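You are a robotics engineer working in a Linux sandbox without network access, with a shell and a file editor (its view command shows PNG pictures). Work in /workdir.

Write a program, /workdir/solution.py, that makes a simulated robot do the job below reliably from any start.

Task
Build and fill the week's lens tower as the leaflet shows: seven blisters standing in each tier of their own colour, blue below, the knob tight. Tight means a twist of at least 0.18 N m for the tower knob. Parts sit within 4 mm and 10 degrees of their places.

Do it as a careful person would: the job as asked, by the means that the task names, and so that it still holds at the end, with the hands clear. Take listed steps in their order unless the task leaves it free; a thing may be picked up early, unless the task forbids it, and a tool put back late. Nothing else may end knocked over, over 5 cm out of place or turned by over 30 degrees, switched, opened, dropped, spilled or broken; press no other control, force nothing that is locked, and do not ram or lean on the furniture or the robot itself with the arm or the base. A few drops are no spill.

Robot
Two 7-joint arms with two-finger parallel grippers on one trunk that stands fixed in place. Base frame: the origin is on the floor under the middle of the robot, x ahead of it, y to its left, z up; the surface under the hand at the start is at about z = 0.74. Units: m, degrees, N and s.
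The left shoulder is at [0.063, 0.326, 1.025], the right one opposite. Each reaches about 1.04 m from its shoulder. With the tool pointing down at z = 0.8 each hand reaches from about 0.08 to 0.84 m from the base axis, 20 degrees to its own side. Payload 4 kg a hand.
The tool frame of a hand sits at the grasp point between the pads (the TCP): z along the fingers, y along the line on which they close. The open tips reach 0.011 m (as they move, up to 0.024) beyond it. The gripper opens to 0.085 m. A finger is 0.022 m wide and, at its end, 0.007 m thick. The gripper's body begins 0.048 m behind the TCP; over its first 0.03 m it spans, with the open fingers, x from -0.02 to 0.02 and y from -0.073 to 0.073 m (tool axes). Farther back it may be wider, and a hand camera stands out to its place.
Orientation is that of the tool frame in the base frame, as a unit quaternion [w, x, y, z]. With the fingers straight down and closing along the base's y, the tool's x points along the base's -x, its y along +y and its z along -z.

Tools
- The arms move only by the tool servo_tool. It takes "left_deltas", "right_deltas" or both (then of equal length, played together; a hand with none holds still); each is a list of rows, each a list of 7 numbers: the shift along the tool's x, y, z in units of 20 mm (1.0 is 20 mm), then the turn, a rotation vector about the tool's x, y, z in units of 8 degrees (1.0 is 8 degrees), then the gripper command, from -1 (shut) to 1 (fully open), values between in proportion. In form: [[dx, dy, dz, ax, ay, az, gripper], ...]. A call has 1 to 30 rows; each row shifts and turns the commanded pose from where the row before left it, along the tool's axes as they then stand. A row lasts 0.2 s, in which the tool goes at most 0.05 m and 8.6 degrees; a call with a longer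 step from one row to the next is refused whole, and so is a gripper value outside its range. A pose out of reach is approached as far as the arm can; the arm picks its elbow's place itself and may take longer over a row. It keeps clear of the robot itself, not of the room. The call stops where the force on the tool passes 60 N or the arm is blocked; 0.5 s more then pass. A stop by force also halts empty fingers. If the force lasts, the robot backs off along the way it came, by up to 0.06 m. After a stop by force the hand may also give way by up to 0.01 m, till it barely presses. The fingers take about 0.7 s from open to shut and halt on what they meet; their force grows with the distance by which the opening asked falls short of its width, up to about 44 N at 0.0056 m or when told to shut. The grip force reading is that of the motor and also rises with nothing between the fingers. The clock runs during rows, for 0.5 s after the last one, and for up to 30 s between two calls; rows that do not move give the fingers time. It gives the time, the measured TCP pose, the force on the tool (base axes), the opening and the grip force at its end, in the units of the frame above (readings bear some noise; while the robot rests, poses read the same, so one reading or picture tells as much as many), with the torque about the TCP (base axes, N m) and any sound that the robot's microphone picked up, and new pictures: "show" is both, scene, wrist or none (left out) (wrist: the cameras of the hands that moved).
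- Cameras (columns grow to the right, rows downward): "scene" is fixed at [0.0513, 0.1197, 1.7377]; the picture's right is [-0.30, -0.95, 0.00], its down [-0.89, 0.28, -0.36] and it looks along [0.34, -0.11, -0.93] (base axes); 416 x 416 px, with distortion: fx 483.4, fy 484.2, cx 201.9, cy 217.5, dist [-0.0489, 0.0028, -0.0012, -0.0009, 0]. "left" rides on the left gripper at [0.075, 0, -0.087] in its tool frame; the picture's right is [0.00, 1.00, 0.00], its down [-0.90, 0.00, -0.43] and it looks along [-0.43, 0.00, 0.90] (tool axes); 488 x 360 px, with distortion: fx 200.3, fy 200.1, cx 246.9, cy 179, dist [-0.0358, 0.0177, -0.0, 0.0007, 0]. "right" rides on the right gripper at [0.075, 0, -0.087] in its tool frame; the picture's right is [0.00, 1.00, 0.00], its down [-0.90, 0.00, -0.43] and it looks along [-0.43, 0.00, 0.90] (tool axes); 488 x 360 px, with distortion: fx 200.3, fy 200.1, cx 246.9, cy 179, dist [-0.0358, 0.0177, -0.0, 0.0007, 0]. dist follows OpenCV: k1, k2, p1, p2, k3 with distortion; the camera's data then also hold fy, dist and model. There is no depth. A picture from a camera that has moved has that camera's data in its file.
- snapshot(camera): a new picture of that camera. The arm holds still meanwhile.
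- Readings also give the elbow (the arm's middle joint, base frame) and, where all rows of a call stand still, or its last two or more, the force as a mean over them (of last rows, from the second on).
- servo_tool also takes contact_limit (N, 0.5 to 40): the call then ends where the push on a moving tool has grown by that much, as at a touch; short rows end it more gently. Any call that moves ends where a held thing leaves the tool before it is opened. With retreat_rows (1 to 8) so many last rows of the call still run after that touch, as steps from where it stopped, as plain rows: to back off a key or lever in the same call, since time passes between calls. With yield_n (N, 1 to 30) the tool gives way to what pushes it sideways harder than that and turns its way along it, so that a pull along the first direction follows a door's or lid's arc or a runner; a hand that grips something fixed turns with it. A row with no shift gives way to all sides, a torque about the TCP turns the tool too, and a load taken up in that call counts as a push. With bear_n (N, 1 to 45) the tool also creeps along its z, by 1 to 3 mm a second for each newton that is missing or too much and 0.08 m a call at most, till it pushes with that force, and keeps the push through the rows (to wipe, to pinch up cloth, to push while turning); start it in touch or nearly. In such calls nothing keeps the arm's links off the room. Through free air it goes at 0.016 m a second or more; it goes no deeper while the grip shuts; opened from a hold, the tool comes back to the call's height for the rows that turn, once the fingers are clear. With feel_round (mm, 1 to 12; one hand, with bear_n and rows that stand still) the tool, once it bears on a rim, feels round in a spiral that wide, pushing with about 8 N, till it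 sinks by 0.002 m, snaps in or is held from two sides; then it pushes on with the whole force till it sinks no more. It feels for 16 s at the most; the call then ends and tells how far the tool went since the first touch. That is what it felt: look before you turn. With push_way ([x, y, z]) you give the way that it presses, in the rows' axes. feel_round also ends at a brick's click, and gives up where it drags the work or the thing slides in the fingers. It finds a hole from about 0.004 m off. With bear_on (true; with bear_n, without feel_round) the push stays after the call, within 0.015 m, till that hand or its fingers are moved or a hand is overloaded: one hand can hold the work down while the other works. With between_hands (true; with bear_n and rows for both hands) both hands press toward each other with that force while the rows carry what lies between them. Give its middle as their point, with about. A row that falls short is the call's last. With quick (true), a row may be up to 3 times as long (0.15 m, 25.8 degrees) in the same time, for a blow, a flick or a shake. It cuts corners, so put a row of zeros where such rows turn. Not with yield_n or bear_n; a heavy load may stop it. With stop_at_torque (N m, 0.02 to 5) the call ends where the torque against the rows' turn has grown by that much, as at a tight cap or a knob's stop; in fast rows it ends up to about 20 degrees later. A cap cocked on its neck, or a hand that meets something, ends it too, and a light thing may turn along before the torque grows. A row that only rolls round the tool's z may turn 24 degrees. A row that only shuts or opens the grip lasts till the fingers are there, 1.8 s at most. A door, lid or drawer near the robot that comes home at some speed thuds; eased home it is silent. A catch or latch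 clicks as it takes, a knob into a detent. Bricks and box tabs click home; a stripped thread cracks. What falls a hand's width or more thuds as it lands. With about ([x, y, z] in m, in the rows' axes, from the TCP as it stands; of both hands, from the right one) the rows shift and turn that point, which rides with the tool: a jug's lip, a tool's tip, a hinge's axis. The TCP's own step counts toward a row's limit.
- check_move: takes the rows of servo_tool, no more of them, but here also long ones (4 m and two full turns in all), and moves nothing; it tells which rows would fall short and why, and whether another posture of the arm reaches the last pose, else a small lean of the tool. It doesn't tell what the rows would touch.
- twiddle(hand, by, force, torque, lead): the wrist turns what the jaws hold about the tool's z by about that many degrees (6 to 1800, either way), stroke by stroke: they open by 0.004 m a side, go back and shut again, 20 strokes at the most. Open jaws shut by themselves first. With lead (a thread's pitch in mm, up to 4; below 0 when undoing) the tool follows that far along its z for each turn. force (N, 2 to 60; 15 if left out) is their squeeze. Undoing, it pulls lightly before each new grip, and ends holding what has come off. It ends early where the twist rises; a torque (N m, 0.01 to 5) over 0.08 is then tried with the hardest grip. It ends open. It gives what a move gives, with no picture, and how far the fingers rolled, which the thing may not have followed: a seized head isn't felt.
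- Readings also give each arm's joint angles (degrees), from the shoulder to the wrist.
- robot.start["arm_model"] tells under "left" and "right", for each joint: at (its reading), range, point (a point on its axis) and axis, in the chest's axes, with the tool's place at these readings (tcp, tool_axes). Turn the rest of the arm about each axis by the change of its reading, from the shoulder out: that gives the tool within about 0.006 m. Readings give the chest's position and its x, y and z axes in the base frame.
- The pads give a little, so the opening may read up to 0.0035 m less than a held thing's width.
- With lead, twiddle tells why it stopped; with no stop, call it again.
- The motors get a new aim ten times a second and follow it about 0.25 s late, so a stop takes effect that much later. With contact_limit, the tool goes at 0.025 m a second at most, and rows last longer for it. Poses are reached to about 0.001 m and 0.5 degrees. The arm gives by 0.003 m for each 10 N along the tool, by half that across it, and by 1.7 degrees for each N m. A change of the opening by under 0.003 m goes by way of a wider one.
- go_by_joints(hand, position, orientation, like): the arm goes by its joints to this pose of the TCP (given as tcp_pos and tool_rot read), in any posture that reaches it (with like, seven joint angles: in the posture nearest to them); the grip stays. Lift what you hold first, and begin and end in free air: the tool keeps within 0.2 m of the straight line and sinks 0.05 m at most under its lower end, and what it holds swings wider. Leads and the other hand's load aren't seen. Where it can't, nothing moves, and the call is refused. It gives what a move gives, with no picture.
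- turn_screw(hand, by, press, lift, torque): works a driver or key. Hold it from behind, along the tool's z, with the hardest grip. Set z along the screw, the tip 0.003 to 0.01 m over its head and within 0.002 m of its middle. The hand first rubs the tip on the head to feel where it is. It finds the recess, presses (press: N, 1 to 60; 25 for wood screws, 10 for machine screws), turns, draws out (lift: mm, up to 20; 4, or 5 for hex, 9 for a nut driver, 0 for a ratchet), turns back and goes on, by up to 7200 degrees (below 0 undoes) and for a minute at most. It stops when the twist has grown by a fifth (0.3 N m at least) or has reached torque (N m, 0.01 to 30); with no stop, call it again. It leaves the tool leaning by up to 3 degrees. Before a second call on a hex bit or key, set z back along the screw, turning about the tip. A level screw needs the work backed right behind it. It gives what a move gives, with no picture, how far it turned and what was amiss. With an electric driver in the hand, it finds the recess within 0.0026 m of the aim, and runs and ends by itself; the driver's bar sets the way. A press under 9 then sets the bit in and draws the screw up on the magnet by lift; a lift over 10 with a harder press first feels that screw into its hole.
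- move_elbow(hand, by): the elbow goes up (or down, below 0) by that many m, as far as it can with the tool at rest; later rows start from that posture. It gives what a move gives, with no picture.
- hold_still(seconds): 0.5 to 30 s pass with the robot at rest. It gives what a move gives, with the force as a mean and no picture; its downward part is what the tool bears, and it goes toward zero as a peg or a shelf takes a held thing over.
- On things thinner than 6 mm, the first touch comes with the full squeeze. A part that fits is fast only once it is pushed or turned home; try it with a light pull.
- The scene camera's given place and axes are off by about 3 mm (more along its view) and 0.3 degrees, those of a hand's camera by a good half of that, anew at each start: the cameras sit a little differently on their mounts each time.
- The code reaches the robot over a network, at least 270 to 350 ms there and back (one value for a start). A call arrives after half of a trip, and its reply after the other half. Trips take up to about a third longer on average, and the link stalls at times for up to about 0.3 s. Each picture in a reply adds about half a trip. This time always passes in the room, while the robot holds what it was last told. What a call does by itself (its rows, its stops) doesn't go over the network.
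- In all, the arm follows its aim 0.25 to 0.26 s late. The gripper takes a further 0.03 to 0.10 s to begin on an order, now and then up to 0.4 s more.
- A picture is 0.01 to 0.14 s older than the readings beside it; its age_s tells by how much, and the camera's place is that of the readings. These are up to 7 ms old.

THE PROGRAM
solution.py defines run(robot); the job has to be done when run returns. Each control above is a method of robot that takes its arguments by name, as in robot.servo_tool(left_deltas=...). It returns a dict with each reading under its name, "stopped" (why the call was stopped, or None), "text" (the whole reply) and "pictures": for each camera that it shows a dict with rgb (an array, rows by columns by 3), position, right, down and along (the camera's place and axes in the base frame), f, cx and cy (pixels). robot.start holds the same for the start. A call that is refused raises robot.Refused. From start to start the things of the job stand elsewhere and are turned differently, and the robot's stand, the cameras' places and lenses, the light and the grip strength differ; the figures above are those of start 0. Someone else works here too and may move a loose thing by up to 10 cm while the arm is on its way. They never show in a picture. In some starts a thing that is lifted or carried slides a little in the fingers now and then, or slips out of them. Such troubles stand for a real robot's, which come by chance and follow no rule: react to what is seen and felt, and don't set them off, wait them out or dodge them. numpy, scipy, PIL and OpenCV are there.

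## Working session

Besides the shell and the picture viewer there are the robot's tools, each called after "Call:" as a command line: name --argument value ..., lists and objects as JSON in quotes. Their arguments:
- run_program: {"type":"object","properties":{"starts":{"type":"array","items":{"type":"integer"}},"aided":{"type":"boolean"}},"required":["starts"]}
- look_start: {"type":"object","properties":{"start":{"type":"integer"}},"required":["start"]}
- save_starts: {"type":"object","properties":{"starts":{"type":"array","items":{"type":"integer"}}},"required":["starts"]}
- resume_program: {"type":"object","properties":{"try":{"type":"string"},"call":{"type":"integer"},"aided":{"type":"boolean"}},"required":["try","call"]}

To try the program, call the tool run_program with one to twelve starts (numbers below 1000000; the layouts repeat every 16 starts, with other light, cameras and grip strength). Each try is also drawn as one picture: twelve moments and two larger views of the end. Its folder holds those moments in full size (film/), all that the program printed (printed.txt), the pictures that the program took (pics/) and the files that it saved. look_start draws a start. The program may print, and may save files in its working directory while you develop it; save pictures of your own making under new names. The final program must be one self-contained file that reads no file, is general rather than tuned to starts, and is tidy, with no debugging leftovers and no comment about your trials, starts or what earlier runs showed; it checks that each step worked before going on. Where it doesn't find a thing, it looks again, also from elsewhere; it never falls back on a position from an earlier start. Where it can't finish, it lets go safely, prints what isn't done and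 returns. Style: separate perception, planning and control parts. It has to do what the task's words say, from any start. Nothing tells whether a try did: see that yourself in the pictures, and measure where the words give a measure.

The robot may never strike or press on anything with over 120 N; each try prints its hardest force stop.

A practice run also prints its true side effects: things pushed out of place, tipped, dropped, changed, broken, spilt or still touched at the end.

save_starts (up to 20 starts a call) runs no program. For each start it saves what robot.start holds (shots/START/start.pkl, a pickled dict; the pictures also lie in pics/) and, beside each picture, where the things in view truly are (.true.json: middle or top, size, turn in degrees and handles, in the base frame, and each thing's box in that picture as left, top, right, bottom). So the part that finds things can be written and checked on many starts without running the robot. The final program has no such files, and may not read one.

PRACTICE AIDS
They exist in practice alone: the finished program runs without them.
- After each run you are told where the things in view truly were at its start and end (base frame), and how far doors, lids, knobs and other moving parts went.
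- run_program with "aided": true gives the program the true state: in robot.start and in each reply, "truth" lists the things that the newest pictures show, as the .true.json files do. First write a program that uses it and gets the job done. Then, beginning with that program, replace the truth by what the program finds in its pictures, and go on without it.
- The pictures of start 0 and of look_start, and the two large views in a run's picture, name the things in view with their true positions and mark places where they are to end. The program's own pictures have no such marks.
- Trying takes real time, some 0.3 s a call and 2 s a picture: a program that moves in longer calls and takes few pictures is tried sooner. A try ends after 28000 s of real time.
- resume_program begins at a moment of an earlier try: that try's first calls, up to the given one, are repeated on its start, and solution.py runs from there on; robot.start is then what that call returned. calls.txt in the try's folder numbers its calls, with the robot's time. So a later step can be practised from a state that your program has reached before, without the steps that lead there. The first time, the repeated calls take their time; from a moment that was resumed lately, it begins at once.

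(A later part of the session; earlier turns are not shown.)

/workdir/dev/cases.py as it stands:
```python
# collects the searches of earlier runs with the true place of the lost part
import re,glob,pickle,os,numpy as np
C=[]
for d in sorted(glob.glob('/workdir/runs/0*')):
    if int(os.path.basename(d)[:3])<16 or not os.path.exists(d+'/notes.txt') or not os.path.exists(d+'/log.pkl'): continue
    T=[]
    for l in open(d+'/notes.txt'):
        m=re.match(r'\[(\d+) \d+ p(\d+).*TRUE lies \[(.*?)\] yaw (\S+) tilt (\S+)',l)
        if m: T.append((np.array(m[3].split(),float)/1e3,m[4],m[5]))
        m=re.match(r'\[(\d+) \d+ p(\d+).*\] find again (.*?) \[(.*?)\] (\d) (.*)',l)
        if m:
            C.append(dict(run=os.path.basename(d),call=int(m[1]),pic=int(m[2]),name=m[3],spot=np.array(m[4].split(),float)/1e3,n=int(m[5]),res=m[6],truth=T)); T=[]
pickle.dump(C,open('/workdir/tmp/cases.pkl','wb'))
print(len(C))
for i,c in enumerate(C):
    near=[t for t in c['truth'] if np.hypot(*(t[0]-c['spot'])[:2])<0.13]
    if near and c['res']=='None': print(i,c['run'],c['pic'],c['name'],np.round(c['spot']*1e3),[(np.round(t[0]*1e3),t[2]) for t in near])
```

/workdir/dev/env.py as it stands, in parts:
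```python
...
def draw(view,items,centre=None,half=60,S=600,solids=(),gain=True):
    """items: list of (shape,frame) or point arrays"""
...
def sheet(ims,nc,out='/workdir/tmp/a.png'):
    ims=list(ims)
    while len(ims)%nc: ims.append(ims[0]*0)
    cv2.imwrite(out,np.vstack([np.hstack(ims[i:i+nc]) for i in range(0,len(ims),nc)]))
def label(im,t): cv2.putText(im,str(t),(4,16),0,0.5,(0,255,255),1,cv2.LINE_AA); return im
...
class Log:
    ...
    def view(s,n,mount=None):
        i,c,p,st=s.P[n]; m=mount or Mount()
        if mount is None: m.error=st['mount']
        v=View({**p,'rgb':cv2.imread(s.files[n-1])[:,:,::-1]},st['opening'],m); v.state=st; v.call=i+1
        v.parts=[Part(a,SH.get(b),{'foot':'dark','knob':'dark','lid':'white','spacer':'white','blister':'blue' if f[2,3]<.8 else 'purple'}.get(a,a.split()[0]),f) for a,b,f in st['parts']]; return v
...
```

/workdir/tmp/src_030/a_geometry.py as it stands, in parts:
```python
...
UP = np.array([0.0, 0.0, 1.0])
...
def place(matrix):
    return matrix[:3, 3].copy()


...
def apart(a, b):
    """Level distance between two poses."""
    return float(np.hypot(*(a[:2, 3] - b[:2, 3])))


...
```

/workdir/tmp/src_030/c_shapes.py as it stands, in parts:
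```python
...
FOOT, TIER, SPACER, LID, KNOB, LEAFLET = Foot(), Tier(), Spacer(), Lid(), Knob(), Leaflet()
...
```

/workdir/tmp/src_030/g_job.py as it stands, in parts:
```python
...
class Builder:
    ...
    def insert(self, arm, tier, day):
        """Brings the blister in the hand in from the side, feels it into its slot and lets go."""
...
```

```bash
cd /workdir && cat src/e_planning.py
```

```text
# ======================================================================================
# Planning
# ======================================================================================

DOWN = pose(rotation=np.diag([-1.0, 1.0, -1.0]))
PAD_HALF = 11 * MM
UPPER_ARM, FOREARM, WRIST = 0.421, 0.314, 0.310
ROW_TURN = 8.0


def attitude(yaw, lean=0.0):
    """The tool pointing down, its camera behind that heading, and leaning toward its camera."""
    return turn('z', yaw) @ turn('y', -lean) @ DOWN


def look_pose(target, distance, yaw, lean=0.0, slant=10.0):
    """The tool's pose that has `target` in the camera's view, `slant` degrees off the fingers' way."""
    axes = attitude(yaw, lean)
    sight = np.array([-np.sin(np.radians(slant)), 0, np.cos(np.radians(slant))])
    return pose(np.asarray(target) - carry(axes, sight * distance + place(CAMERA_SEAT))) @ axes


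def pinch(width, floor, lean):
    """The tool's pose, in a part's frame, that holds it with the pads' lowest edge at `floor`."""
    tip, axes = finger_reach(width), attitude(0, lean)
    touch = carry(axes, (6 * MM * np.sin(np.radians(lean)), 0, tip - 5 * MM))
    lowest = min(carry(axes, (x, 0, tip))[2] for x in (-PAD_HALF, PAD_HALF))
    return shift(-touch[0], 0, floor - lowest) @ axes


def shallow_pinch(width, floor, lean, depth):
    """The same, with the pads reaching only `depth` past the part's middle, toward a table."""
    grip = pinch(width, floor, lean)
    side = np.sign(lean)
    reach = max(side * carry(grip, (x, 0, finger_reach(width)))[0] for x in (-PAD_HALF, PAD_HALF))
    return shift(side * (depth - reach)) @ grip


def hand_points(opening):
    """Points on the skin of the gripper, its camera and the wrist, in the tool's frame."""
    tip, inner = finger_reach(opening), opening / 2
    xs = np.linspace(-PAD_HALF, PAD_HALF, 5)
    half = [*product(xs, inner + np.array([0, 4, 8]) * MM, (tip, tip - 0.006, tip - 0.012)),
            *product(xs, (inner, inner + 0.015), (tip - 0.02, tip - 0.028, tip - 0.037)),
            *product((-0.02, 0, 0.02), (inner + 0.005, inner + 0.026), (tip - 0.045,)),
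            *product((-0.02, 0, 0.02), np.linspace(0, max(0.05, inner + 0.031), 6), (-0.048, -0.063, -0.078))]
    body = [spokes(20) * radius - UP * back for radius, back in (
        (0.046, 0.083), (0.046, 0.095), (0.046, 0.11), (0.048, 0.125), (0.058, 0.14), (0.058, 0.16),
        (0.058, 0.18), (0.052, 0.21), (0.052, 0.25), (0.058, 0.3))]
    camera = place(CAMERA_SEAT) + np.array(list(product((-0.02, 0, 0.02), (-0.022, 0, 0.022), (-0.03, 0.005))))
    bulge = list(product((0.045, 0.06, 0.075), np.linspace(-0.048, 0.048, 7), (-0.14, -0.16, -0.18)))
    return np.vstack([half, np.array(half) * (1, -1, 1), *body, camera, bulge])


def skin_points(shape):
    """Points on the outside of a part, in its own frame."""
    solids = shape.solids(pose())
    return np.vstack([*(solid.corners() for solid in solids), *(solid.skin(0.015)[0] for solid in solids)])


def clearance(tools, points, solids):
    """The least gap between the points, carried through those poses, and the solids."""
    cloud = np.vstack([carry(tool, points) for tool in tools])
    return min([solid.distance(cloud).min() for solid in solids], default=1.0)


def shoulder(side):
    return np.array([0.063, side * 0.328, 1.025])


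def wound_yaws(tool, side, present):
    """The ways to count the tool's heading that keep the last joint in its range, the best first."""
    way = place(tool) - shoulder(side)
    seam = np.degrees(np.arctan2(way[1], way[0]))
    wound = (side * (heading(tool) - seam)) % 360
    counts = [count for count in (wound, wound - 360, wound + 360) if -40 < count < 400]
    counts.sort(key=lambda count: abs(seam + side * count - present) + 1000 * (abs(count - 180) > 192))
    return [seam + side * count for count in counts]


def strain(tool, side):
    """0 for a pose that the arm takes with ease; it grows toward the limits of the joints."""
    wrist = carry(tool, (0, 0, -WRIST))
    span = np.linalg.norm(wrist - shoulder(side))
    way = (wrist - shoulder(side)) / span
    along = np.clip((UPPER_ARM ** 2 - FOREARM ** 2 + span ** 2) / (2 * span), 0, UPPER_ARM)
    elbow = shoulder(side) + along * way + np.sqrt(UPPER_ARM ** 2 - along ** 2) * unit(UP - way[2] * way)
    forearm = unit(wrist - elbow)
    bend = np.degrees(np.arccos(np.clip(forearm @ tool[:3, 2], -1, 1)))
    offset = place(tool) - shoulder(side)
    seam = abs(wrap(heading(tool) - np.degrees(np.arctan2(offset[1], offset[0]))))
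    return float(3 * soft(span, 0.29, 0.24) + 3 * soft(span, 0.67, 0.73) + 2 * soft(bend, 40, 15)
                 + 3 * soft(bend, 98, 117) + soft(seam, 35, 0))


def between(start, start_yaw, end, end_yaw, step, swing=ROW_TURN):
    """Poses a row apart on the straight way from one pose to another."""
    first, last = (turn('z', -yaw)[:3, :3] @ tool[:3, :3] for tool, yaw in ((start, start_yaw), (end, end_yaw)))
    rest = Rotation.from_matrix(first.T @ last).as_rotvec()
    way = place(end) - place(start)
    count = max(1, int(np.ceil(max(np.linalg.norm(way) / step,
                                   (abs(end_yaw - start_yaw) + np.degrees(np.linalg.norm(rest))) / swing))))
    return [upright(place(start) + way * share, start_yaw + (end_yaw - start_yaw) * share)
            @ pose(rotation=first) @ nudge(np.r_[0, 0, 0, rest * share])
            for share in np.arange(1, count + 1) / count]


def at_height(tool, height):
    return shift(z=height - tool[2, 3]) @ tool


def detour(start, end, centre, radius):
    """Level points from start to end that go round a circle instead of through it."""
    way = np.linspace(start[:2], end[:2], 60) - centre[:2]
    angles = np.unwrap(np.arctan2(way[:, 1], way[:, 0]))
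    spans = np.maximum(np.hypot(*way.T), min(radius, *np.hypot(*way[[0, -1]].T)))
    gone = np.r_[0, np.cumsum(np.hypot(np.diff(spans), spans[1:] * np.diff(angles)) + 1e-9)]
    angles, spans = (np.interp(np.linspace(0, gone[-1], 60), gone, values) for values in (angles, spans))
    return centre[:2] + spans[:, None] * np.c_[np.cos(angles), np.sin(angles)]


def plan_route(start, start_yaw, end, end_yaw, points, solids, step, avoid=None):
    """Up, across as low as the solids allow, and down; None if no height is clear.

    With `avoid`, a centre and a radius, the way across goes round that circle.
    """
    track = detour(place(start), place(end), *avoid) if avoid else np.linspace(start[:2, 3], end[:2, 3], 60)
    stretch = max(1, np.hypot(*np.diff(track, axis=0).T).sum() / max(apart(start, end), MM))

    def across(floor, spacing):
        tools = [start, *between(start, start_yaw, end, end_yaw, spacing / stretch)]
        spots = [np.interp(np.linspace(0, 1, len(tools)), np.linspace(0, 1, 60), column) for column in track.T]
        return [pose((x, y, max(tool[2, 3], floor)), tool[:3, :3]) for tool, x, y in zip(tools, *spots)]

    low, high = sorted((start[2, 3], end[2, 3]))
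    for floor in np.r_[np.arange(low, high, 0.02), high + np.arange(0, 0.3, 0.02)]:
        if clearance(across(floor, 0.015), points, solids) > 0.015:
            first, *rest = across(floor, step)
            up = [*between(start, start_yaw, first, start_yaw, step), first] if floor > start[2, 3] else []
            down = [rest[-1], *between(rest[-1], end_yaw, end, end_yaw, step)] if floor > end[2, 3] else []
            return up + rest + down
    return None


class Grip:
    """A way to hold a part: the tool's pose in the part's frame, and the width between the pads.

    The rank is 0 where the part can be built in as it is held, 1 where it can be stood upright
    for a better grip, and 2 or more where it can only be laid down some other way.
    `laid` is the part's attitude when it is put down. A part that tips as the fingers shut is
    approached at `pose` and ends up held at `held`.
    """

    def __init__(self, frame, width, rank, spare=0.016, laid=None, held=None):
        self.pose, self.width, self.rank, self.opening = frame, width, rank, width + spare
        self.laid = pose() if laid is None else laid
        self.held, self.tips = frame if held is None else held, held is not None

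    def lean(self):
        return 180 - tilt(self.pose)

    def retreat(self, frame):
        """The way out from a part at `frame`: as nearly upward as the pads allow."""
        tool = frame @ (self.held if self.tips and frame[2, 2] > 0 else self.pose)
        return unit(UP - tool[2, 1] * tool[:3, 1])

    def room(self, frame, solids):
        """The hand's clearance at a part. The finger tips need half as much, and may touch down at the end."""
        points, tool = hand_points(self.opening), frame @ self.pose
        tips = points[:, 2] > finger_reach(self.opening) - 0.015
        tools = [pose(self.retreat(frame) * back) @ tool for back in (0, 0.004, 0.012, 0.025)]
        return min(2 * clearance(tools[1:], points[tips], solids), clearance(tools, points[~tips], solids))


def round_grips(shape, seat, tower):
    """Grips across the hub. Low on the post, the hand has to lean to keep clear of the post's top."""
    width = 2 * shape.hub_radius
    floor = shape.height - 13 * MM if shape in (SPACER, KNOB) else shape.deck + 1.5 * MM
    grips = []
    for lean in (0, 10, 18, 26, 34, 45):
        frame = pinch(width, floor, lean)
        gap = clearance([seat @ frame], hand_points(width + 0.004), tower)
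        note('lean', lean, 'gap %.1f' % (gap * 1e3))  #D
        grips += [Grip(turn('z', yaw) @ frame, width, int(gap < 4 * MM)) for yaw in range(0, 360, 15)]
    if shape in (TIER, LID):
        return grips + [rim_grip(shape, yaw, roll) for yaw, roll in product(range(0, 360, 20), (0, 180))]
    aslant = pinch(width, floor, -45)
    across = shift(z=shape.height / 2) @ turn('y', -90) @ pinch(width, -6 * MM, 0)
    for yaw in range(0, 360, 20):
        about, back = turn('z', yaw), turn('z', -yaw)
        grips += [Grip(about @ aslant, width, 1),
                  Grip(about @ across, width, 2, laid=turn('y', 90) @ back),
                  Grip(turned_over(about, shape) @ aslant, width, 2, laid=turn('y', -90) @ back)]
    return grips


def rim_grip(shape, yaw, roll, pitch=25):
    """A grip on the rim of a disc that lies on its hub; it is put down on edge, to sink upright."""
    opening, gap = shape.deck + 0.014, shape.height - shape.deck
    level = turn('x', 90) @ turn('y', 90)
    tip = shift(0.003 + (gap - 8.5 * MM) / np.tan(np.radians(pitch)) - shape.radius, 0, 8.5 * MM - gap - shape.deck)
    approach = tip @ turn('y', pitch) @ level @ shift(0, opening / 2, -finger_reach(opening))
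    held = shift(0.014 - shape.radius, 0, -shape.deck / 2) @ level @ shift(z=-finger_reach(shape.deck))
    about = turn('z', yaw) @ turn('x', 180)
    return Grip(about @ approach @ turn('z', roll), shape.deck, 2, 0.014, turn('y', 45) @ turn('z', -yaw),
                about @ held @ turn('z', roll))


def blister_grips(slot_lean):
    """Grips on the plate above the rails and across the rails; for one that lies, on any two faces."""
    on_plate, width = shift(y=BLISTER.plate / 2 - BLISTER.half_depth), 2 * BLISTER.half_width
    depth = BLISTER.half_depth - 0.8 * MM

    def plate_grip(yaw, lean, rank):
        frame = on_plate @ turn('z', yaw) @ pinch(0, BLISTER.rail_height + 3 * MM, lean)
        laid = turn('z', yaw) @ turn('y', lean) @ turn('z', -yaw)
        return Grip(frame, BLISTER.plate, rank, 0.014, laid if rank == 2 else None)

    grips = [plate_grip(180, slot_lean, 0)]
    grips += [plate_grip(yaw, lean, 1 + (abs(lean) > 50))
              for yaw, lean in product((0, 180), (0, 20, -20, 35, -35, 48, -48, 90, -90))]
    grips += [Grip(turn('z', yaw) @ shallow_pinch(width, 5 * MM, lean, depth), width, 1, 0.011)
              for yaw, lean in product((90, -90), (33, 40, 48))]
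    middle, low = BLISTER.height / 2, BLISTER.rail_height / 2
    for axis, yaw, span, along, floor, rank in (('x', 90, width, low, -depth, 2),
                                                ('y', 0, 2 * BLISTER.half_depth, low, -2 * MM, 2.2),
                                                ('x', 0, BLISTER.height, middle, -depth, 2.5),
                                                ('y', 90, BLISTER.height, middle, -2 * MM, 2.5)):
        for tipped, about, lean in product((90, -90), (0, 180), (0, 22, -22, 45, -45)):
            frame = shift(z=along) @ turn(axis, tipped) @ turn('z', yaw + about) @ pinch(span, floor, lean)
            grips.append(Grip(frame, span, rank + abs(lean) / 100, 0.011, turn(axis, -tipped)))
    return grips


def way_out(part, grips, solids):
    """A short level shift of a part that brushes little on the way, and leaves room for a grip."""
    steepest = cheapest_first(((part.pose @ grip.pose)[2, 2], grip) for grip in grips)[:6]
    skin = carry(part.pose, skin_points(part.shape)) + UP * 2 * MM

    def cost(way):
        brushing = sum(max(-clearance([pose(way * share)], skin, solids), 0) for share in np.linspace(0, 1, 8))
        room = max(grip.room(pose(way) @ part.pose, solids) for grip in steepest)
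        return np.linalg.norm(way) + 20 * brushing + 0.2 * soft(room, 12 * MM, -4 * MM)

    return min((spoke * length for spoke, length in product(spokes(14), (0.015, 0.03, 0.05, 0.08, 0.12))), key=cost)


def pressing_poses(part):
    """Poses in which the edge of the shut fingers' tips rests on top of a part, over its middle."""
    column = part.middle() + UP * np.arange(0, 0.06, MM)[:, None]
    inside = np.min([solid.distance(column) for solid in part.solids()], 0) < 3 * MM
    top = pose(column[np.flatnonzero(inside)[-1]] - UP * 3 * MM)
    return [top @ attitude(yaw, lean) @ shift(-PAD_HALF, 0, -finger_reach(0))
            for lean, yaw in product((8, 22, 36), range(0, 360, 30))]


def cheapest_first(options):
    """The choices of (cost, choice) pairs, in the order of their costs."""
    return [choice for _, choice in sorted(options, key=lambda option: option[0])]


def floor_at(height):
    return Box(pose(), (-2, -2, 0), (2, 2, height))


def floor_under(part):
    """The table or the mat, whichever a part lies on."""
    lowest = carry(part.pose, skin_points(part.shape))[:, 2].min()
    return floor_at(MAT_TOP if lowest > MAT_TOP - 3 * MM else TABLE_TOP)


class Scene:
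    """What is known of the things on the table. The stack begins with the foot."""

    def __init__(self):
        self.loose, self.fixtures, self.stack, self.mat_points = [], [], [], []

    @property
    def foot(self):
        return self.stack[0]

    def named(self, name):
        return [part for part in self.loose if part.name == name]

    def parts(self, without=None):
        blisters = [Part('blister', BLISTER, tier.colour, tier.pose @ TIER.seat(day))
                    for tier in self.stack for day in tier.filled]
        return [part for part in [*self.loose, *self.fixtures, *self.stack, *blisters]
                if part is not without and part.located]

    def solids(self, without=None):
        return [solid for part in self.parts(without) for solid in part.solids()]

    def next_seat(self):
        """The pose of the next part on the post, turned as the foot is."""
        return self.foot.pose @ shift(z=sum(part.shape.height for part in self.stack))

    def add_to_stack(self, part, frame):
        self.loose.remove(part)
        self.stack.append(part)
        part.pose, part.located = frame, True
        self.move_tower(frame)

    def move_tower(self, frame):
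        """Puts the axis of every part of the stack through that pose."""
        for part in self.stack:
            part.pose = pose((*frame[:2, 3], part.pose[2, 3]), part.pose[:3, :3])

    def free_spots(self, radius, near, most=7):
        """Clear places on the mat for a thing of that radius, the roomiest and nearest first."""
        hull = cv2.convexHull(np.array(self.mat_points)[:, :2].astype(np.float32))
        spots = np.array([(x, y, MAT_TOP + 0.012) for x, y in GRID[::6, ::6].reshape(-1, 2)
                          if cv2.pointPolygonTest(hull, (x, y), True) > min(radius, 0.025)])
        room = np.min([solid.distance(spots) for solid in self.solids()], 0) - radius
        merit = np.minimum(room, 0.06) - 0.1 * np.linalg.norm(spots[:, :2] - near[:2], axis=1) - (room < 0.01)
        chosen = []
        while len(chosen) < most and merit.max() > -0.5:
            chosen.append(spots[merit.argmax(), :2])
            merit[np.linalg.norm(spots[:, :2] - chosen[-1], axis=1) < 0.045] = -1
        return chosen
```

```bash
cd /workdir && cat src/b_views.py
```

```text
# ======================================================================================
# Perception: pictures, and the fitting of outlines to them
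# ======================================================================================

WOOD_COLOUR = np.array([1.0, 0.80, 0.53])
FAINT_EDGE = 0.025
CAMERA_SEAT = shift(0.075, 0, -0.087) @ turn('y', -25.5) @ turn('z', 90)


class Mount:
    """How a hand's camera truly sits, relative to where the robot says that it does."""
    DOUBT = np.r_[1.5 * MM, 1.5 * MM, 3.5 * MM, np.radians([0.15] * 3)]

    def __init__(self):
        self.error = np.zeros(6)


def balanced(rgb):
    """The picture, scaled so that the table and the mat have their usual colour."""
    colours = np.maximum(rgb[rgb.shape[0] // 3::3, ::3].reshape(-1, 3).astype(np.float32), 1)
    warm = colours[(colours[:, 0] > 1.25 * colours[:, 2]) & (colours[:, 1] > colours[:, 2]) & (colours[:, 0] > 50)]
    wood = warm if len(warm) > 0.05 * len(colours) else colours
    typical = np.median(wood / wood[:, :1], 0) * np.median(wood[:, 0])
    return (rgb * (WOOD_COLOUR / typical)).astype(np.float32)


class View:
    """One picture of a hand's camera, with the hand's pose at that moment."""

    def __init__(self, picture, opening, mount):
        self.rgb = balanced(picture['rgb'])
        self.stated = pose(picture['position'],
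                           np.array([picture['right'], picture['down'], picture['along']]).T)
        self.focal = np.array([picture['f'], picture.get('fy', picture['f'])])
        self.centre = np.array([picture['cx'], picture['cy']])
        self.lens = np.array(picture.get('dist', [0] * 5), float)
        self.tool, self.opening, self.mount = self.stated @ inverse(CAMERA_SEAT), opening, mount

    @property
    def camera(self):
        return self.stated @ nudge(self.mount.error)

    @property
    def eye(self):
        return place(self.camera)

    def depth(self, points):
        return carry(inverse(self.camera), points)[..., 2]

    def project(self, points, camera=None):
        local = carry(inverse(self.camera if camera is None else camera), points)
        depth = np.maximum(local[..., 2], 1e-3)
        x, y = np.clip(local[..., 0] / depth, -2, 2), np.clip(local[..., 1] / depth, -2, 2)
        k1, k2, p1, p2, k3 = self.lens
        r2 = x * x + y * y
        gain = 1 + r2 * (k1 + r2 * (k2 + r2 * k3))
        bent = np.stack([x * gain + 2 * p1 * x * y + p2 * (r2 + 2 * x * x),
                         y * gain + p1 * (r2 + 2 * y * y) + 2 * p2 * x * y], -1)
        return bent * self.focal + self.centre

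    def at(self, pixels, image=None):
        """Colours at pixel places, given as an array of rows by columns by 2."""
        return cv2.remap(self.rgb if image is None else image, pixels.astype(np.float32), None,
                         cv2.INTER_CUBIC if image is None else cv2.INTER_LINEAR,
                         borderMode=cv2.BORDER_REPLICATE)

    @cached_property
    def slopes(self):
        smooth = cv2.GaussianBlur(self.rgb, (0, 0), 0.8)
        return [cv2.Sobel(smooth, cv2.CV_32F, *order) / 8 for order in ((1, 0), (0, 1))]

    @cached_property
    def colours(self):
        """How much each pixel looks like each of the colours on the table, from 0 to 1."""
        red, green, blue = cv2.split(np.log(cv2.GaussianBlur(self.rgb, (0, 0), 0.6) + 0.04))
        cool, violet, level = blue - red, (red + blue) / 2 - green, np.exp((green + blue) / 2)
        plain = soft(cool, -0.42, -0.25) * soft(cool, 0.5, 0.3) * soft(violet, 0.2, 0.1)
        return {'blue': soft(cool, 0.15, 0.45) * soft(violet, 0.15, 0.05),
                'purple': soft(violet, 0.12, 0.32) * soft(cool, -0.55, -0.35),
                'white': plain * soft(level, 0.55, 0.75),
                'dark': plain * soft(level, 0.70, 0.50),
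                'grey': plain * soft(level, 0.90, 0.65),
                'wood': soft(cool, -0.28, -0.45) * soft(violet, 0.15, 0.05),
                'label': soft(cool, -0.58, -0.35) * soft(cool, 0.45, 0.15) * soft(violet, 0.25, 0.12),
                'light': blue}

    @cached_property
    def open_sight(self):
        """1 in the pixels that show the room, 0 at the rim and where the gripper stands."""
        sight = np.zeros(self.rgb.shape[:2], np.float32)
        sight[3:-3, 3:-3] = 1
        for box in self.own_hand:
            hull = cv2.convexHull(np.round(self.project(box.corners())).astype(np.int32))
            cv2.fillConvexPoly(sight, hull, 0)
        return sight

    @cached_property
    def own_hand(self):
        """The parts of the gripper that stand in the picture."""
        inner, tip = self.opening / 2 - 0.7 * MM, finger_reach(self.opening)
        solids = [Box(self.tool, (-0.022, -0.045, -0.12), (0.022, 0.045, -0.045))]
        for side in (self.tool, self.tool @ turn('z', 180)):
            solids += [Box(side, (-0.0125, inner, tip - 0.04), (0.0125, inner + 0.010, tip + MM)),
                       Box(side, (-0.0125, inner, tip - 0.04), (0.0125, inner + 0.017, tip - 0.016)),
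                       Box(side, (-0.021, min(inner, 0.02), -0.07), (0.021, inner + 0.035, tip - 0.036))]
        return solids

    def sees(self, points, solids=(), margin=3):
        pixels, eye = self.project(points), self.eye
        size = np.array(self.rgb.shape[1::-1])
        seen = ((pixels > margin) & (pixels < size - 1 - margin)).all(-1)
        for solid in [*self.own_hand, *solids]:
            seen &= ~solid.hides(eye, points)
        return seen


class Outline:
    """Samples of a part's edges, in the part's frame.

    Each has a point, the edge's direction, a direction across it that leaves the face,
    and weights for red, green and blue whose sum is greater on the face than beyond it.
    """

    def __init__(self, points, along, outward, tint):
        self.points = np.asarray(points, float).reshape(-1, 3)
        self.along, self.outward, self.tint = (
            np.broadcast_to(np.asarray(a, float), self.points.shape) for a in (along, outward, tint))

    def fields(self):
        return self.points, self.along, self.outward, self.tint

    def __add__(self, other):
        return Outline(*(np.vstack(pair) for pair in zip(self.fields(), other.fields())))

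    def __getitem__(self, chosen):
        return Outline(*(field[chosen] for field in self.fields()))

    def moved(self, frame):
        axes = frame[:3, :3].T
        return Outline(carry(frame, self.points), self.along @ axes, self.outward @ axes, self.tint)


def line(start, end, outward, tint, count):
    share = ((np.arange(count) + 0.5) / count)[:, None]
    start, end = np.array(start, float), np.array(end, float)
    return Outline(start + share * (end - start), unit(end - start), outward, tint)


def circle(radius, height, tint, count, hole=False):
    radial = spokes(count)
    return Outline(radial * radius + UP * height, np.cross(UP, radial), -radial if hole else radial, tint)


def joined(outlines):
    return sum(outlines[1:], outlines[0])


def in_sight(shape, frame, view, solids):
    outline = shape.outline(carry(inverse(frame), view.eye))
    return outline[view.sees(carry(frame, outline.points), [*solids, *shape.masks(frame)])]


def in_picture(view, outline, frame):
    """The samples' pixels, with the directions along the edges and out across them."""
    placed = outline.moved(frame)
    pixels, ahead, outside = view.project(
        placed.points + 0.2 * MM * np.array([0 * placed.along, placed.along, placed.outward]))
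    along = unit(ahead - pixels)
    normal = along[:, ::-1] * (1, -1)
    return pixels, along, normal * np.where((normal * (outside - pixels)).sum(1) < 0, -1, 1)[:, None]


def search_shape(shape, guesses, views, span, cell=1.5 * MM, solids=()):
    """Shifts each guess level by up to `span`; gives (score, pose) for each, best first."""
    steps = np.arange(-int(span / cell), int(span / cell) + 1) * cell
    offsets = np.array([(x, y, 0) for x in steps for y in steps if np.hypot(x, y) <= span + cell / 2])
    results = []
    for guess in guesses:
        total, count = np.zeros(len(offsets)), 0
        for view in views:
            outline = in_sight(shape, guess, view, solids)
            if len(outline.points) < 4:
                continue
            _, _, normal = in_picture(view, outline, guess)
            pixels = view.project(carry(guess, outline.points)[:, None] + offsets)
            response = -sum(np.einsum('nsc,nc->ns', view.at(pixels, slope), outline.tint * normal[:, [axis]])
                            for axis, slope in enumerate(view.slopes))
            total += (response / (np.abs(response) + FAINT_EDGE)).sum(0)
            count += len(normal)
        results.append((total.max() / (count + 10), pose(offsets[total.argmax()]) @ guess))
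    return sorted(results, key=lambda result: -result[0])


def match_edges(view, outline, frame, reach):
    """Looks across each sample, `reach` pixels either way, for the step in the picture.

    Returns the pixels found, the normals and the steps' strengths (0 where there is none).
    """
    pixels, along, normal = in_picture(view, outline, frame)
    offsets = np.arange(-2 * np.ceil(reach) - 5, 2 * np.ceil(reach) + 6) / 2
    strip = pixels[:, None] + offsets[None, :, None] * normal[:, None]
    colours = sum(view.at(strip + side * along[:, None]) for side in (-0.7, 0, 0.7)) / 3
    profile = np.einsum('nsc,nc->ns', colours, outline.tint)
    slope = -2 * ndimage.gaussian_filter1d(profile, 1.2, axis=1, order=1, mode='nearest')
    peak = np.zeros_like(slope)
    inner = slope[:, 1:-1]
    peak[:, 1:-1] = np.where((inner >= slope[:, :-2]) & (inner > slope[:, 2:]), inner, 0)
    liking = np.exp(-0.5 * (offsets / reach) ** 2) * (np.abs(offsets) <= reach + 0.5)
    best = np.clip(np.argmax(peak * liking, 1), 1, len(offsets) - 2)
    rows = np.arange(len(best))
    before, top, after = (slope[rows, best + i] for i in (-1, 0, 1))
    fine = np.clip((before - after) / np.minimum(2 * (before - 2 * top + after), -1e-6), -0.5, 0.5)
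    strength = np.maximum(peak[rows, best], 0) * (liking[best] > 0)
    return pixels + (offsets[best] + fine / 2)[:, None] * normal, normal, strength


class Fit:
    """A part's pose, with the share of its edges in sight that lie where the pose puts them."""

    def __init__(self, frame, shares, counts):
        self.pose, self.shares = frame, shares
        self.count = int(sum(counts))
        self.share = float(np.dot(shares, counts) / max(self.count, 1))


def fit_shape(shape, guess, views, doubt, solids=(), reaches=(5, 3, 2, 1.5, 1.5), mount=None):
    """Moves a part from `guess` until its outline lies on the edges in the views.

    `doubt` says how far each of its six freedoms may be off (m, then degrees). With `mount`,
    the seat of the camera is fitted as well.
    """
    scale = np.r_[doubt[:3], np.radians(doubt[3:])]
    if mount is not None:
        scale = np.r_[scale, Mount.DOUBT]
    state = np.zeros(len(scale))
    if mount is not None:
        state[6:] = mount.error / Mount.DOUBT

    def misses(values, matches):
        values = values * scale
        frame = guess @ nudge(values[:6])
        parts = []
        for view, points, found, normal, _ in matches:
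            camera = view.camera if mount is None else view.stated @ nudge(values[6:])
            parts.append(((view.project(carry(frame, points), camera) - found) * normal).sum(1))
        return np.concatenate(parts)

    for reach in reaches:
        frame, matches = guess @ nudge((state * scale)[:6]), []
        for view in views:
            outline = in_sight(shape, frame, view, solids)
            if len(outline.points) >= 4:
                found, normal, strength = match_edges(view, outline, frame, reach)
                clear = np.clip(strength / FAINT_EDGE - 0.35, 0, 1)
                matches.append((view, outline.points, found, normal, clear))
        if not matches:
            return Fit(guess, [0.0], [0])
        clear = np.concatenate([match[4] for match in matches])
        for _ in range(3):
            miss = misses(state, matches)
            slopes = np.stack([(misses(state + 1e-3 * axis, matches) - miss) / 1e-3
                               for axis in np.eye(len(state))], 1)
            weight = clear / (1 + (miss / (0.3 * reach)) ** 2) ** 2 / 0.5 ** 2
            stiffness = slopes.T @ (slopes * weight[:, None]) + np.eye(len(state))
            state = state - np.linalg.solve(stiffness, slopes.T @ (weight * miss) + state)
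        if mount is not None:
            mount.error = (state * scale)[6:]
    good = (np.abs(misses(state, matches)) < 0.8) & (clear > 0.3)
    counts = [len(match[1]) for match in matches]
    shares = [part.mean() for part in np.split(good, np.cumsum(counts)[:-1])]
    return Fit(guess @ nudge((state * scale)[:6]), shares, counts)
```

```bash
cd /workdir && cat src/c_shapes.py
```

```text
# ======================================================================================
# Perception: the shapes of the parts
# ======================================================================================

TABLE_TOP, MAT_TOP, RACK_FLOOR, RACK_TOP = 0.740, 0.748, 0.752, 0.764
RACK_PITCH = 52 * MM
DAYS = 7
DAY_ANGLE = 360.0 / DAYS

NOT_WOOD = np.array([-0.8, -0.1, 0.9])
LIGHT = np.array([0.2, 0.35, 0.45])
WHITE = np.array([-0.3, 0.1, 1.0])
PALE = np.array([-0.7, 0.0, 1.2])
DARK = np.array([-0.9, -0.2, 0.5])
NOT_TIER = np.array([0.4, 0.7, -1.0])
TIER_TINTS = {'blue': np.array([-0.5, 0.3, 0.7]), 'purple': np.array([0.5, -1.0, 0.5])}


def drum(eye, radius, low, high, tint, count, foot=True):
    """The silhouette of a cylinder along z; without `foot`, its lower rim is left out."""
    outlines = []
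    for height, sense in ((high, 1), (low, -1))[:1 + foot]:
        rim = circle(radius, height, tint, count)
        wall_in_sight = ((eye - rim.points) * rim.outward).sum(1) > 0
        rim = Outline(rim.points, rim.along, rim.outward + sense * UP, tint)
        outlines.append(rim[wall_in_sight != (sense * (eye[2] - height) > 0)])
    span = np.hypot(*eye[:2])
    sides = int((high - low) * span / np.linalg.norm(eye) / (3 * MM))
    if span > 1.5 * radius and sides:
        for sense in (1, -1):
            angle = np.arctan2(eye[1], eye[0]) + sense * np.arccos(radius / span)
            out = np.array([np.cos(angle), np.sin(angle), 0])
            outlines.append(line(out * radius + UP * low, out * radius + UP * high, out, tint, sides))
    return joined(outlines)


def near_rim(eye, radius, height, tint, count):
    """The edge between a cylinder's top and the part of its wall that is in sight."""
    top = circle(radius, height, tint, count)
    return top[(unit(eye - top.points) * top.outward).sum(1) > 0.25]


def underside(eye, radius, thickness, bore, tint):
    """A disc as it shows from below: plain, with its bore."""
    return drum(eye, radius, 0, thickness, tint, 84) + circle(bore, 0, LIGHT, 28, hole=True)


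def box_silhouette(eye, low, high, tint, spacing):
    ends, lines = np.array([low, high]), []
    for a in range(3):
        b, c = (a + 1) % 3, (a + 2) % 3
        for i, j in ((0, 0), (0, 1), (1, 0), (1, 1)):
            out = np.zeros(3)
            out[b], out[c] = 2 * i - 1, 2 * j - 1
            corners = ends.copy()
            corners[:, b], corners[:, c] = ends[i, b], ends[j, c]
            facing = (eye - corners[0]) * out
            if (facing[b] > 0) != (facing[c] > 0):
                way = corners[1] - corners[0]
                seen = np.linalg.norm(np.cross(way, unit(eye - corners.mean(0))))
                lines.append(line(*corners, out, tint, max(1, round(seen / spacing))))
    return joined(lines)


class Foot:
    radius, height = 74.2 * MM, 16 * MM
    post_radius, post_top, stud_radius, stud_top = 10 * MM, 146 * MM, 5 * MM, 162 * MM

    def outline(self, eye):
        return (drum(eye, self.radius, 0, self.height, DARK, 110, foot=False)
                + near_rim(eye, self.radius, self.height, LIGHT, 110))

    def masks(self, frame):
        return [Cylinder(frame, self.post_radius + 3 * MM, self.height, self.stud_top + 3 * MM)]

    def solids(self, frame):
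        return [Cylinder(frame, self.radius, 0, self.height),
                Cylinder(frame, self.post_radius, 0, self.post_top),
                Cylinder(frame, self.stud_radius, 0, self.stud_top)]


class Tier:
    """Its x axis runs through the middle of a slot, and through a flat of the bore."""
    radius, deck, height, hub_radius, bore = 59 * MM, 20 * MM, 34.2 * MM, 17 * MM, 9.45 * MM
    slot_from, slot_to, slot_half, slot_floor = 25.5 * MM, 54.8 * MM, 4.7 * MM, 4 * MM

    def __init__(self, filled=(), tint=NOT_WOOD):
        self.tint = tint
        a, b, w, z, gap = self.slot_from, self.slot_to, self.slot_half, self.deck, 2 * MM
        day = (line((a + gap, w, z), (b - gap, w, z), (0, -1, 0), LIGHT, 10)
               + line((a + gap, -w, z), (b - gap, -w, z), (0, 1, 0), LIGHT, 10)
               + line((a, gap - w, z), (a, w - gap, z), (1, 0, 0), LIGHT, 3)
               + line((b, gap - w, z), (b, w - gap, z), (-1, 0, 0), LIGHT, 3))
        flat = line((self.bore, -3 * MM, self.height), (self.bore, 3 * MM, self.height), (-1, 0, 0), LIGHT, 3)
        self.slots = joined([(flat if k in filled else day + flat).moved(turn('z', -DAY_ANGLE * k))
                             for k in range(DAYS)])

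    def outline(self, eye):
        if eye[2] < 0:
            return underside(eye, self.radius, self.deck, self.bore + 0.5 * MM, self.tint)
        return (self.slots + drum(eye, self.radius, 0, self.deck, self.tint, 84, foot=False)
                + near_rim(eye, self.radius, self.deck, LIGHT, 84))

    def masks(self, frame):
        return [Cylinder(frame, self.hub_radius + 1.5 * MM, MM, self.height - 0.7 * MM)]

    def solids(self, frame):
        return [Cylinder(frame, self.radius, 0, self.deck), Cylinder(frame, self.hub_radius, 0, self.height)]

    def seat(self, day):
        """The pose of the blister of that day, in the tier's frame; the days run clockwise."""
        return turn('z', -DAY_ANGLE * day) @ shift((self.slot_from + self.slot_to) / 2, 0, self.slot_floor)


class Spacer:
    radius, height, bore = 15.3 * MM, 26 * MM, 10.4 * MM
    hub_radius, deck = radius, height

    def outline(self, eye):
        outline = drum(eye, self.radius, 0, self.height, PALE, 40)
        if unit(eye)[2] < 0.5:
            return outline
        return outline + circle(self.bore, self.height, LIGHT, 28, hole=True)

    def masks(self, frame):
        return []

    def solids(self, frame):
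        return [Cylinder(frame, self.radius, 0, self.height)]


class ThreadedSpacer(Spacer):
    """A spacer as it shows on the post, against the colour of a tier."""

    def outline(self, eye):
        return drum(eye, self.radius, 0, self.height, NOT_TIER, 60)


class Lid:
    radius, deck, height, hub_radius, bore = 58.5 * MM, 4 * MM, 16 * MM, 15 * MM, 10.3 * MM

    def outline(self, eye):
        if eye[2] < 0:
            return underside(eye, self.radius, self.deck, self.bore, WHITE)
        return circle(self.radius, self.deck, WHITE, 90) + circle(self.bore, self.height, LIGHT, 28, hole=True)

    def masks(self, frame):
        return [Cylinder(frame, self.hub_radius + 1.5 * MM, MM, self.height - 0.7 * MM)]

    def solids(self, frame):
        return [Cylinder(frame, self.radius, 0, self.deck), Cylinder(frame, self.hub_radius, 0, self.height)]


class Knob:
    radius, height, pitch = 15.8 * MM, 18.5 * MM, 1.25 * MM
    hub_radius, deck = radius, height

    def outline(self, eye):
        return (drum(eye, self.radius, 0, self.height, DARK, 40)
                + near_rim(eye, self.radius, self.height, LIGHT, 40))

    def masks(self, frame):
        return []

    def solids(self, frame):
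        return [Cylinder(frame, self.radius, 0, self.height)]


class Blister:
    """A plate with the label toward -y and, on its other side, a dome between two low rails."""
    half_width, half_depth, height = 13.8 * MM, 4 * MM, 46 * MM
    plate, rail, rail_height = 2.4 * MM, 2 * MM, 27.5 * MM

    def __init__(self, sunk=0.0):
        self.sunk = sunk

    def blocks(self):
        w, d, z = self.half_width, self.half_depth, self.sunk
        blocks = [((-w, -d, z), (w, self.plate - d, self.height)),
                  ((-w, -d, z), (self.rail - w, d, self.rail_height)),
                  ((w - self.rail, -d, z), (w, d, self.rail_height))]
        return blocks if self.sunk else [*blocks, ((-w, -d, 0), (w, d, self.rail))]

    def outline(self, eye):
        blocks = self.blocks()
        edges = joined([box_silhouette(eye, low, high, NOT_WOOD, 1.3 * MM) for low, high in blocks])
        across = unit(np.cross(edges.along, edges.points - eye))
        across *= np.sign((across * edges.outward).sum(1))[:, None]
        beside = eye + 2 * (edges.points + 0.8 * MM * across - eye)
        dome = ((-9 * MM, -self.half_depth, 4 * MM), (9 * MM, self.half_depth, 22 * MM))
        covered = np.any([Box(pose(), *block).hides(eye, beside) for block in [*blocks, dome]], 0)
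        if self.sunk:
            covered |= edges.points[:, 2] < self.sunk + 0.5 * MM
        return Outline(edges.points, edges.along, across, edges.tint)[~covered]

    def masks(self, frame):
        return []

    def solids(self, frame):
        w, d = self.half_width, self.half_depth
        return [Box(frame, (-w, -d, 0), (w, d, self.rail_height)),
                Box(frame, (-w, -d, self.rail_height), (w, self.plate - d, self.height))]


class Rack:
    """A short length of a rack; its origin is as high as the floor of the pockets."""

    def solids(self, frame):
        return [Box(frame, (-0.021, -0.0155, MAT_TOP - RACK_FLOOR), (0.021, 0.0155, RACK_TOP - RACK_FLOOR))]


class Leaflet:
    """Its origin is the middle of its lower edge; it leans back along x."""
    half_width, length, lean = 0.212, 0.30, 30.0

    def outline(self, eye):
        w, tint = self.half_width, PALE
        edges = line((0, -w, 0), (0, w, 0), -UP, tint, 40)
        for y in (-w, w):
            edges += line((0, y, 0), (0, y, 0.6 * self.length), (0, y / w, 0), tint, 20)
        return edges.moved(turn('y', self.lean))

    def masks(self, frame):
        return []

    def solids(self, frame):
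        return [Box(frame @ turn('y', self.lean), (0, -self.half_width, 0), (0.15, self.half_width, self.length))]


FOOT, TIER, SPACER, LID, KNOB, LEAFLET = Foot(), Tier(), Spacer(), Lid(), Knob(), Leaflet()
BLISTER, SUNK_BLISTER, RACK = Blister(), Blister(sunk=16 * MM), Rack()


def turned_over(frame, shape):
    """The pose of a round part that fills the same disc the other way up."""
    return frame @ shift(z=shape.deck) @ turn('x', 180)


class Part:
    """A thing on the table, and where it was seen last.

    It is not `located` while it is in a hand or lost, and not `resting` while it lies askew.
    """

    def __init__(self, name, shape, colour, frame):
        self.name, self.shape, self.colour, self.pose = name, shape, colour, frame
        self.located, self.resting = True, True
        self.filled, self.put_down_at, self.missed_grips = [], [], []

    def solids(self):
        return self.shape.solids(self.pose)

    def appearance(self):
        """Its shape as it shows when it is part of the tower."""
        if self.shape is TIER:
            return Tier(self.filled, TIER_TINTS[self.colour])
        return ThreadedSpacer() if self.shape is SPACER else self.shape

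    def middle(self):
        return carry(self.pose, UP * self.shape.height / 2)
```

```bash
cd /workdir && cat dev/env.py dev/deck.py; sed -n 1,60p dev/regress.py; tail -5 dev/cases.py | cut -c1-200
```

```text
import glob,pickle,sys,os
def source(names=None):
    fs=sorted(glob.glob('/workdir/src/*.py'))
    return ''.join(open(f).read() for f in fs)
for _f in sorted(glob.glob('/workdir/src/*.py')): exec(compile(open(_f).read(),_f,'exec'))
exec(open('/workdir/dev/hook.py').read()); _S['echo']=True
np.set_printoptions(precision=2,suppress=True,linewidth=170)
def q2R(q): return Rotation.from_quat([q[1],q[2],q[3],q[0]]).as_matrix()
def oldview(f,mount=None):
    d=pickle.load(open(f,'rb')); v=View(d['pic'],d['op'],mount or Mount()); v.truth=d['truth']; return v
def draw(view,items,centre=None,half=60,S=600,solids=(),gain=True):
    """items: list of (shape,frame) or point arrays"""
    pts=[]
    for it in items:
        if isinstance(it,tuple):
            sh,fr=it; o=sh.outline(carry(inverse(fr),view.eye)); P=carry(fr,o.points); P=P[view.sees(P,[*solids,*sh.masks(fr)])]
        else: P=np.array(it).reshape(-1,3)
        pts.append(view.project(P))
    c=np.vstack(pts).mean(0) if centre is None else view.project(np.array(centre))
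    k=S/(2*half); M=np.array([[-k,0,S/2+k*c[0]],[0,-k,S/2+k*c[1]]])
    im=cv2.warpAffine(view.rgb[:,:,::-1].copy(),M,(S,S),flags=cv2.INTER_CUBIC)
    im=im*(245./np.percentile(im,99.7) if gain else 150)
    im=np.clip(im,0,255).astype(np.uint8)
    for p,col in zip(pts,[(0,0,255),(0,255,0),(0,255,255),(255,0,255)]*9):
        for q in p@M[:,:2].T+M[:,2]: cv2.circle(im,(int(q[0]*16),int(q[1]*16)),20,col,-1,cv2.LINE_AA,4)
    return im
def sheet(ims,nc,out='/workdir/tmp/a.png'):
    ims=list(ims)
    while len(ims)%nc: ims.append(ims[0]*0)
    cv2.imwrite(out,np.vstack([np.hstack(ims[i:i+nc]) for i in range(0,len(ims),nc)]))
def label(im,t): cv2.putText(im,str(t),(4,16),0,0.5,(0,255,255),1,cv2.LINE_AA); return im
SH={'Foot':FOOT,'Tier':TIER,'Spacer':SPACER,'Lid':LID,'Knob':KNOB,'Blister':BLISTER,'Leaflet':LEAFLET,'Rack':RACK}
class Log:
    def __init__(s,d):
        s.d=d if d.startswith('/') else '/workdir/runs/'+d; s.L=pickle.load(open(s.d+'/log.pkl','rb')); s.P={}
        for i,e in enumerate(s.L):
            for c,p in e.get('pics',{}).items(): s.P[p['no']]=(i,c,p,e.get('state'))
        s.files=[f for f in sorted(glob.glob(s.d+'/pics/*.png')) if not os.path.basename(f).startswith('000_')]
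        s.files.sort(key=lambda f:int(os.path.basename(f).split('_')[0]))
    def view(s,n,mount=None):
        i,c,p,st=s.P[n]; m=mount or Mount()
        if mount is None: m.error=st['mount']
        v=View({**p,'rgb':cv2.imread(s.files[n-1])[:,:,::-1]},st['opening'],m); v.state=st; v.call=i+1
        v.parts=[Part(a,SH.get(b),{'foot':'dark','knob':'dark','lid':'white','spacer':'white','blister':'blue' if f[2,3]<.8 else 'purple'}.get(a,a.split()[0]),f) for a,b,f in st['parts']]; return v
def full(v,w=488): return cv2.resize(np.clip(v.rgb[::-1,::-1,::-1]*150,0,255).astype(np.uint8),(w,w*360//488),interpolation=cv2.INTER_AREA if w<488 else cv2.INTER_CUBIC)

# development: lets blisters fall over the deck, and forces the drawing of lying ones
class _Enough(BaseException): pass
_K = {'rng': None}
def _rng(robot):
    if _K['rng'] is None: _K['rng'] = np.random.default_rng(int(abs(robot.start['left_tcp_pos'][0]) * 1e4 + robot.start['left_joint angles'][0] * 10) % 99991 + 7)
    return _K['rng']
_steps = Builder.steps
def _steps2(self):
    r = _rng(self.arms.both[0].robot); s = _steps(self); _K['from'] = int(r.integers(0, 5))
    return s[:3] if r.random() < 0.6 else [s[0], s[4], s[5]]
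Builder.steps = _steps2
_insert = Builder.insert
def _insert2(self, arm, tier, day):
    r = _K['rng']; part = arm.load
    if day < _K['from'] or getattr(part, 'dropped', 0) >= 2: return _insert(self, arm, tier, day)
    part.dropped = getattr(part, 'dropped', 0) + 1
    T = [tier.pose @ turn('z', -r.uniform(0, 60 if day < 5 else 15)) @ TIER.seat(day) @ shift(r.uniform(-2, 10) * MM, 0, SLOT_DEPTH + r.uniform(20, 60) * MM)
         @ turn('z', r.uniform(-30, 30)) @ turn('x', r.uniform(-14, 14)) @ inverse(arm.hold) for _ in range(8)]
    T = [t for t in T if clearance([t], arm.points(), self.scene.solids()) > 0.006]
    self.arms.travel(arm, T, None, (place(tier.pose), 0.095))
    note('DROP over deck', day, brief(arm.tool @ arm.hold))
    arm.let_go(0.008)
    raise Slipped('test drop')
Builder.insert = _insert2
_fa = Scout.find_again
def _fa2(self, part):
    if part.shape is BLISTER and DECK_DATA and getattr(part, 'dropped', 0):
        tier = self.scene.stack[-1]; spot = np.r_[part.middle()[:2], tier.pose[2, 3] + 0.034]; arm = self.arm_at(spot)
        v = self.arms.look_around(arm, spot); f = self.identify(part, v, spot)
        note('find again', part.name, spot * 1e3, len(v), f and (brief(f[0]), f[1]))
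        if f is None or (apart(f[0], tier.pose) < 0.07 and f[0][2, 3] > tier.pose[2, 3]):
            v = self.arms.look_around(arm, spot, v); f = self.identify(part, v, spot)
            note('find again', part.name, spot * 1e3, len(v), f and (brief(f[0]), f[1]))
            for yaw in range(0, 360, 60):
                try: self.arms.travel(arm, self.arms.view_poses(arm, spot, 0.21, 18, (yaw, yaw + 20), (32,))[:2])
                except Trouble: continue
                arm.look(); note('LOW', yaw)
            if f is None: raise _Enough()
        part.pose, part.resting, part.located = f[0], f[1], True
        return
    return _fa(self, part)
Scout.find_again = _fa2
_rank = Handler.rank_grips
def _no_room(self, arm, part, grips):
    if part.shape is BLISTER and tilt(part.pose) > 60 and not hasattr(part, 'odd'):
        part.odd = True; return []
    return _rank(self, arm, part, grips)
Handler.rank_grips = _no_room
_run2 = _run
def _run(robot):
    try: _run2(robot)
    except _Enough: print('enough')
DECK_DATA = True; _CAP[:] = [700, 1500]
import os; os.environ['OMP_NUM_THREADS']=os.environ['OPENBLAS_NUM_THREADS']='1'
import sys,time; sys.path.insert(0,'/workdir/dev')
import env; from env import *
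from multiprocessing import Pool
cv2.setNumThreads(1)
C=pickle.load(open('/workdir/tmp/cases.pkl','rb'))
def kind(c):
    nm=c['name'].split(); shape={'blister':BLISTER,'tier':TIER,'spacer':SPACER,'lid':LID,'knob':KNOB}[nm[-1]]
    return shape,(nm[0] if len(nm)>1 else 'dark' if shape is KNOB else 'white')
def chosen():
    G={}; out=[]; neg=[]
    for i,c in enumerate(C):
        if c['n']<2 or int(c['run'][:3])<23: continue
        near=[t for t in c['truth'] if np.hypot(*(t[0]-c['spot'])[:2])<0.11]
        if near:
            k=(c['run'],tuple(np.round(near[0][0]*100)))
            G[k]=G.get(k,0)+1
            if G[k]<=1+(c['res']=='None'): out.append(i)
        elif c['res']!='None' or i%25==0: neg.append(i)
    return out,neg
_L={}
def views(c):
    if c['run'] not in _L: _L.clear(); _L[c['run']]=Log(c['run'])
    return [_L[c['run']].view(n) for n in range(c['pic']-c['n']+1,c['pic']+1)]
def one(i):
    c=C[i]; V=views(c); shape,col=kind(c); N=[]
    env.note=lambda *a:N.append(' '.join(map(str,a)))
    t0=time.time(); r=find_lost(shape,col,V,V[-1].parts,c['spot']); dt=time.time()-t0
    T=sorted(c['truth'],key=lambda t:np.linalg.norm(t[0]-(c['spot'] if r is None else carry(r[0],UP*shape.height/2))))
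    near=[t for t in T if np.hypot(*(t[0]-c['spot'])[:2])<0.11]
    if r is None: st='MISS' if near else 'ok-none'; e=''
    else:
        err=np.linalg.norm(T[0][0]-carry(r[0],UP*shape.height/2))*1e3 if T else 999
        dt_=abs(tilt(r[0])-float(T[0][2])) if T and T[0][2]!='None' else 0
        if shape is SPACER: dt_=min(dt_,abs(180-dt_))
        st='ok?' if not T and c['res']!='None' and np.linalg.norm(np.array(c['res'][3:].split()[:3],float)-place(r[0])*1e3)<4 else 'ok' if err<4.5 and dt_<14 else 'OFF' if err<25 else 'FALSE'; e='err %.1f dtilt %.0f %s %s'%(err,dt_,brief(r[0]),r[1])
    return i,st,'%s %s p%d %s %s %s %.0fs'%(c['run'],c['name'],c['pic'],np.round(c['spot']*1e3),[(np.round(t[0]*1e3),t[1],t[2]) for t in T[:1]],e,dt),N
if __name__=='__main__':
    ids=[int(a) for a in sys.argv[1:] if a.isdigit()]; verbose=bool(ids)
    if not ids:
        a,b=chosen(); ids=sorted(a+b)
        for w in sys.argv[1:]: ids=[i for i in ids if w in C[i]['name']+C[i]['run']]
    from collections import Counter; n=Counter()
    with Pool(2) as p:
        for i,st,t,N in p.imap(one,ids,4):
            n[st]+=1
            if verbose or st[:2]!='ok': print(i,st,t.replace('array','')); [print('      ',x) for x in N if verbose]
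    print(n)
pickle.dump(C,open('/workdir/tmp/cases.pkl','wb'))
print(len(C))
for i,c in enumerate(C):
    near=[t for t in c['truth'] if np.hypot(*(t[0]-c['spot'])[:2])<0.13]
    if near and c['res']=='None': print(i,c['run'],c['pic'],c['name'],np.round(c['spot']*1e3),[(np.round(t[0]*1e3),t[2]) for t in near])
```

```bash
cd /workdir && cat > dev/ondeck.py <<'EOF'
import os; os.environ['OMP_NUM_THREADS']=os.environ['OPENBLAS_NUM_THREADS']='1'
import sys,time,re; sys.path.insert(0,'/workdir/dev')
import env; from env import *
T={130:('purple',529,-31,788),131:('blue',428,14,788),134:('blue',435,27,788),136:('blue',550,86,788),137:('purple',415,-67,788),139:('blue',621,-29,788),
   132:('blue',438,12,807),133:('purple',550,-29,807),135:('purple',428,32,807),141:('blue',517,90,807),138:('purple',None),140:('purple',None)}
def cases():
    out=[]
    for s,t in sorted(T.items()):
        run='029_start%d'%s; L=[l for l in open('/workdir/runs/%s/notes.txt'%run) if 'find again' in l][-2:]
        for l in L:
            p=int(re.search(r' p(\d+) ',l).group(1)); spot=np.array(re.search(r'blister \[(.*?)\] (\d)',l).group(1).split(),float)*1e-3
            n=int(re.search(r'blister \[(.*?)\] (\d)',l).group(2))
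            out.append(dict(run=run,pics=list(range(p-n+1,p+1)),spot=spot,colour=t[0],true=None if t[1] is None else np.array(t[1:])*1e-3))
    out.append(dict(run='028_start114',pics=[30,31,32],spot=np.array([.572,.016,.798]),colour='blue',true=np.array([.572,.016,.807])))
    out.append(dict(run='028_start114',pics=[33,34,35],spot=np.array([.572,.016,.798]),colour='blue',true=np.array([.572,.016,.807])))
    out.append(dict(run='024_start5',pics=[35,36,37],spot=None,colour='blue',true=None))
    return out
if __name__=='__main__':
    C=cases(); a,b=int(sys.argv[1]),int(sys.argv[2]); ims=[]
    for c in C[a:b:int(sys.argv[3])]:
        L=Log(c['run'])
        for n in c['pics']:
            v=L.view(n); tier=[p for p in v.parts if p.shape is TIER and apart(p.pose,[q for q in v.parts if q.shape is FOOT][0].pose)<.01][-1]
            ims.append(label(draw(v,[[c['true'] if c['true'] is not None else place(tier.pose)]],place(tier.pose)+UP*.025,70,400),c['run'][4:]+' %d'%n))
    sheet(ims,3)
EOF
python dev/ondeck.py 0 8 2
```

```text
(no output)
```

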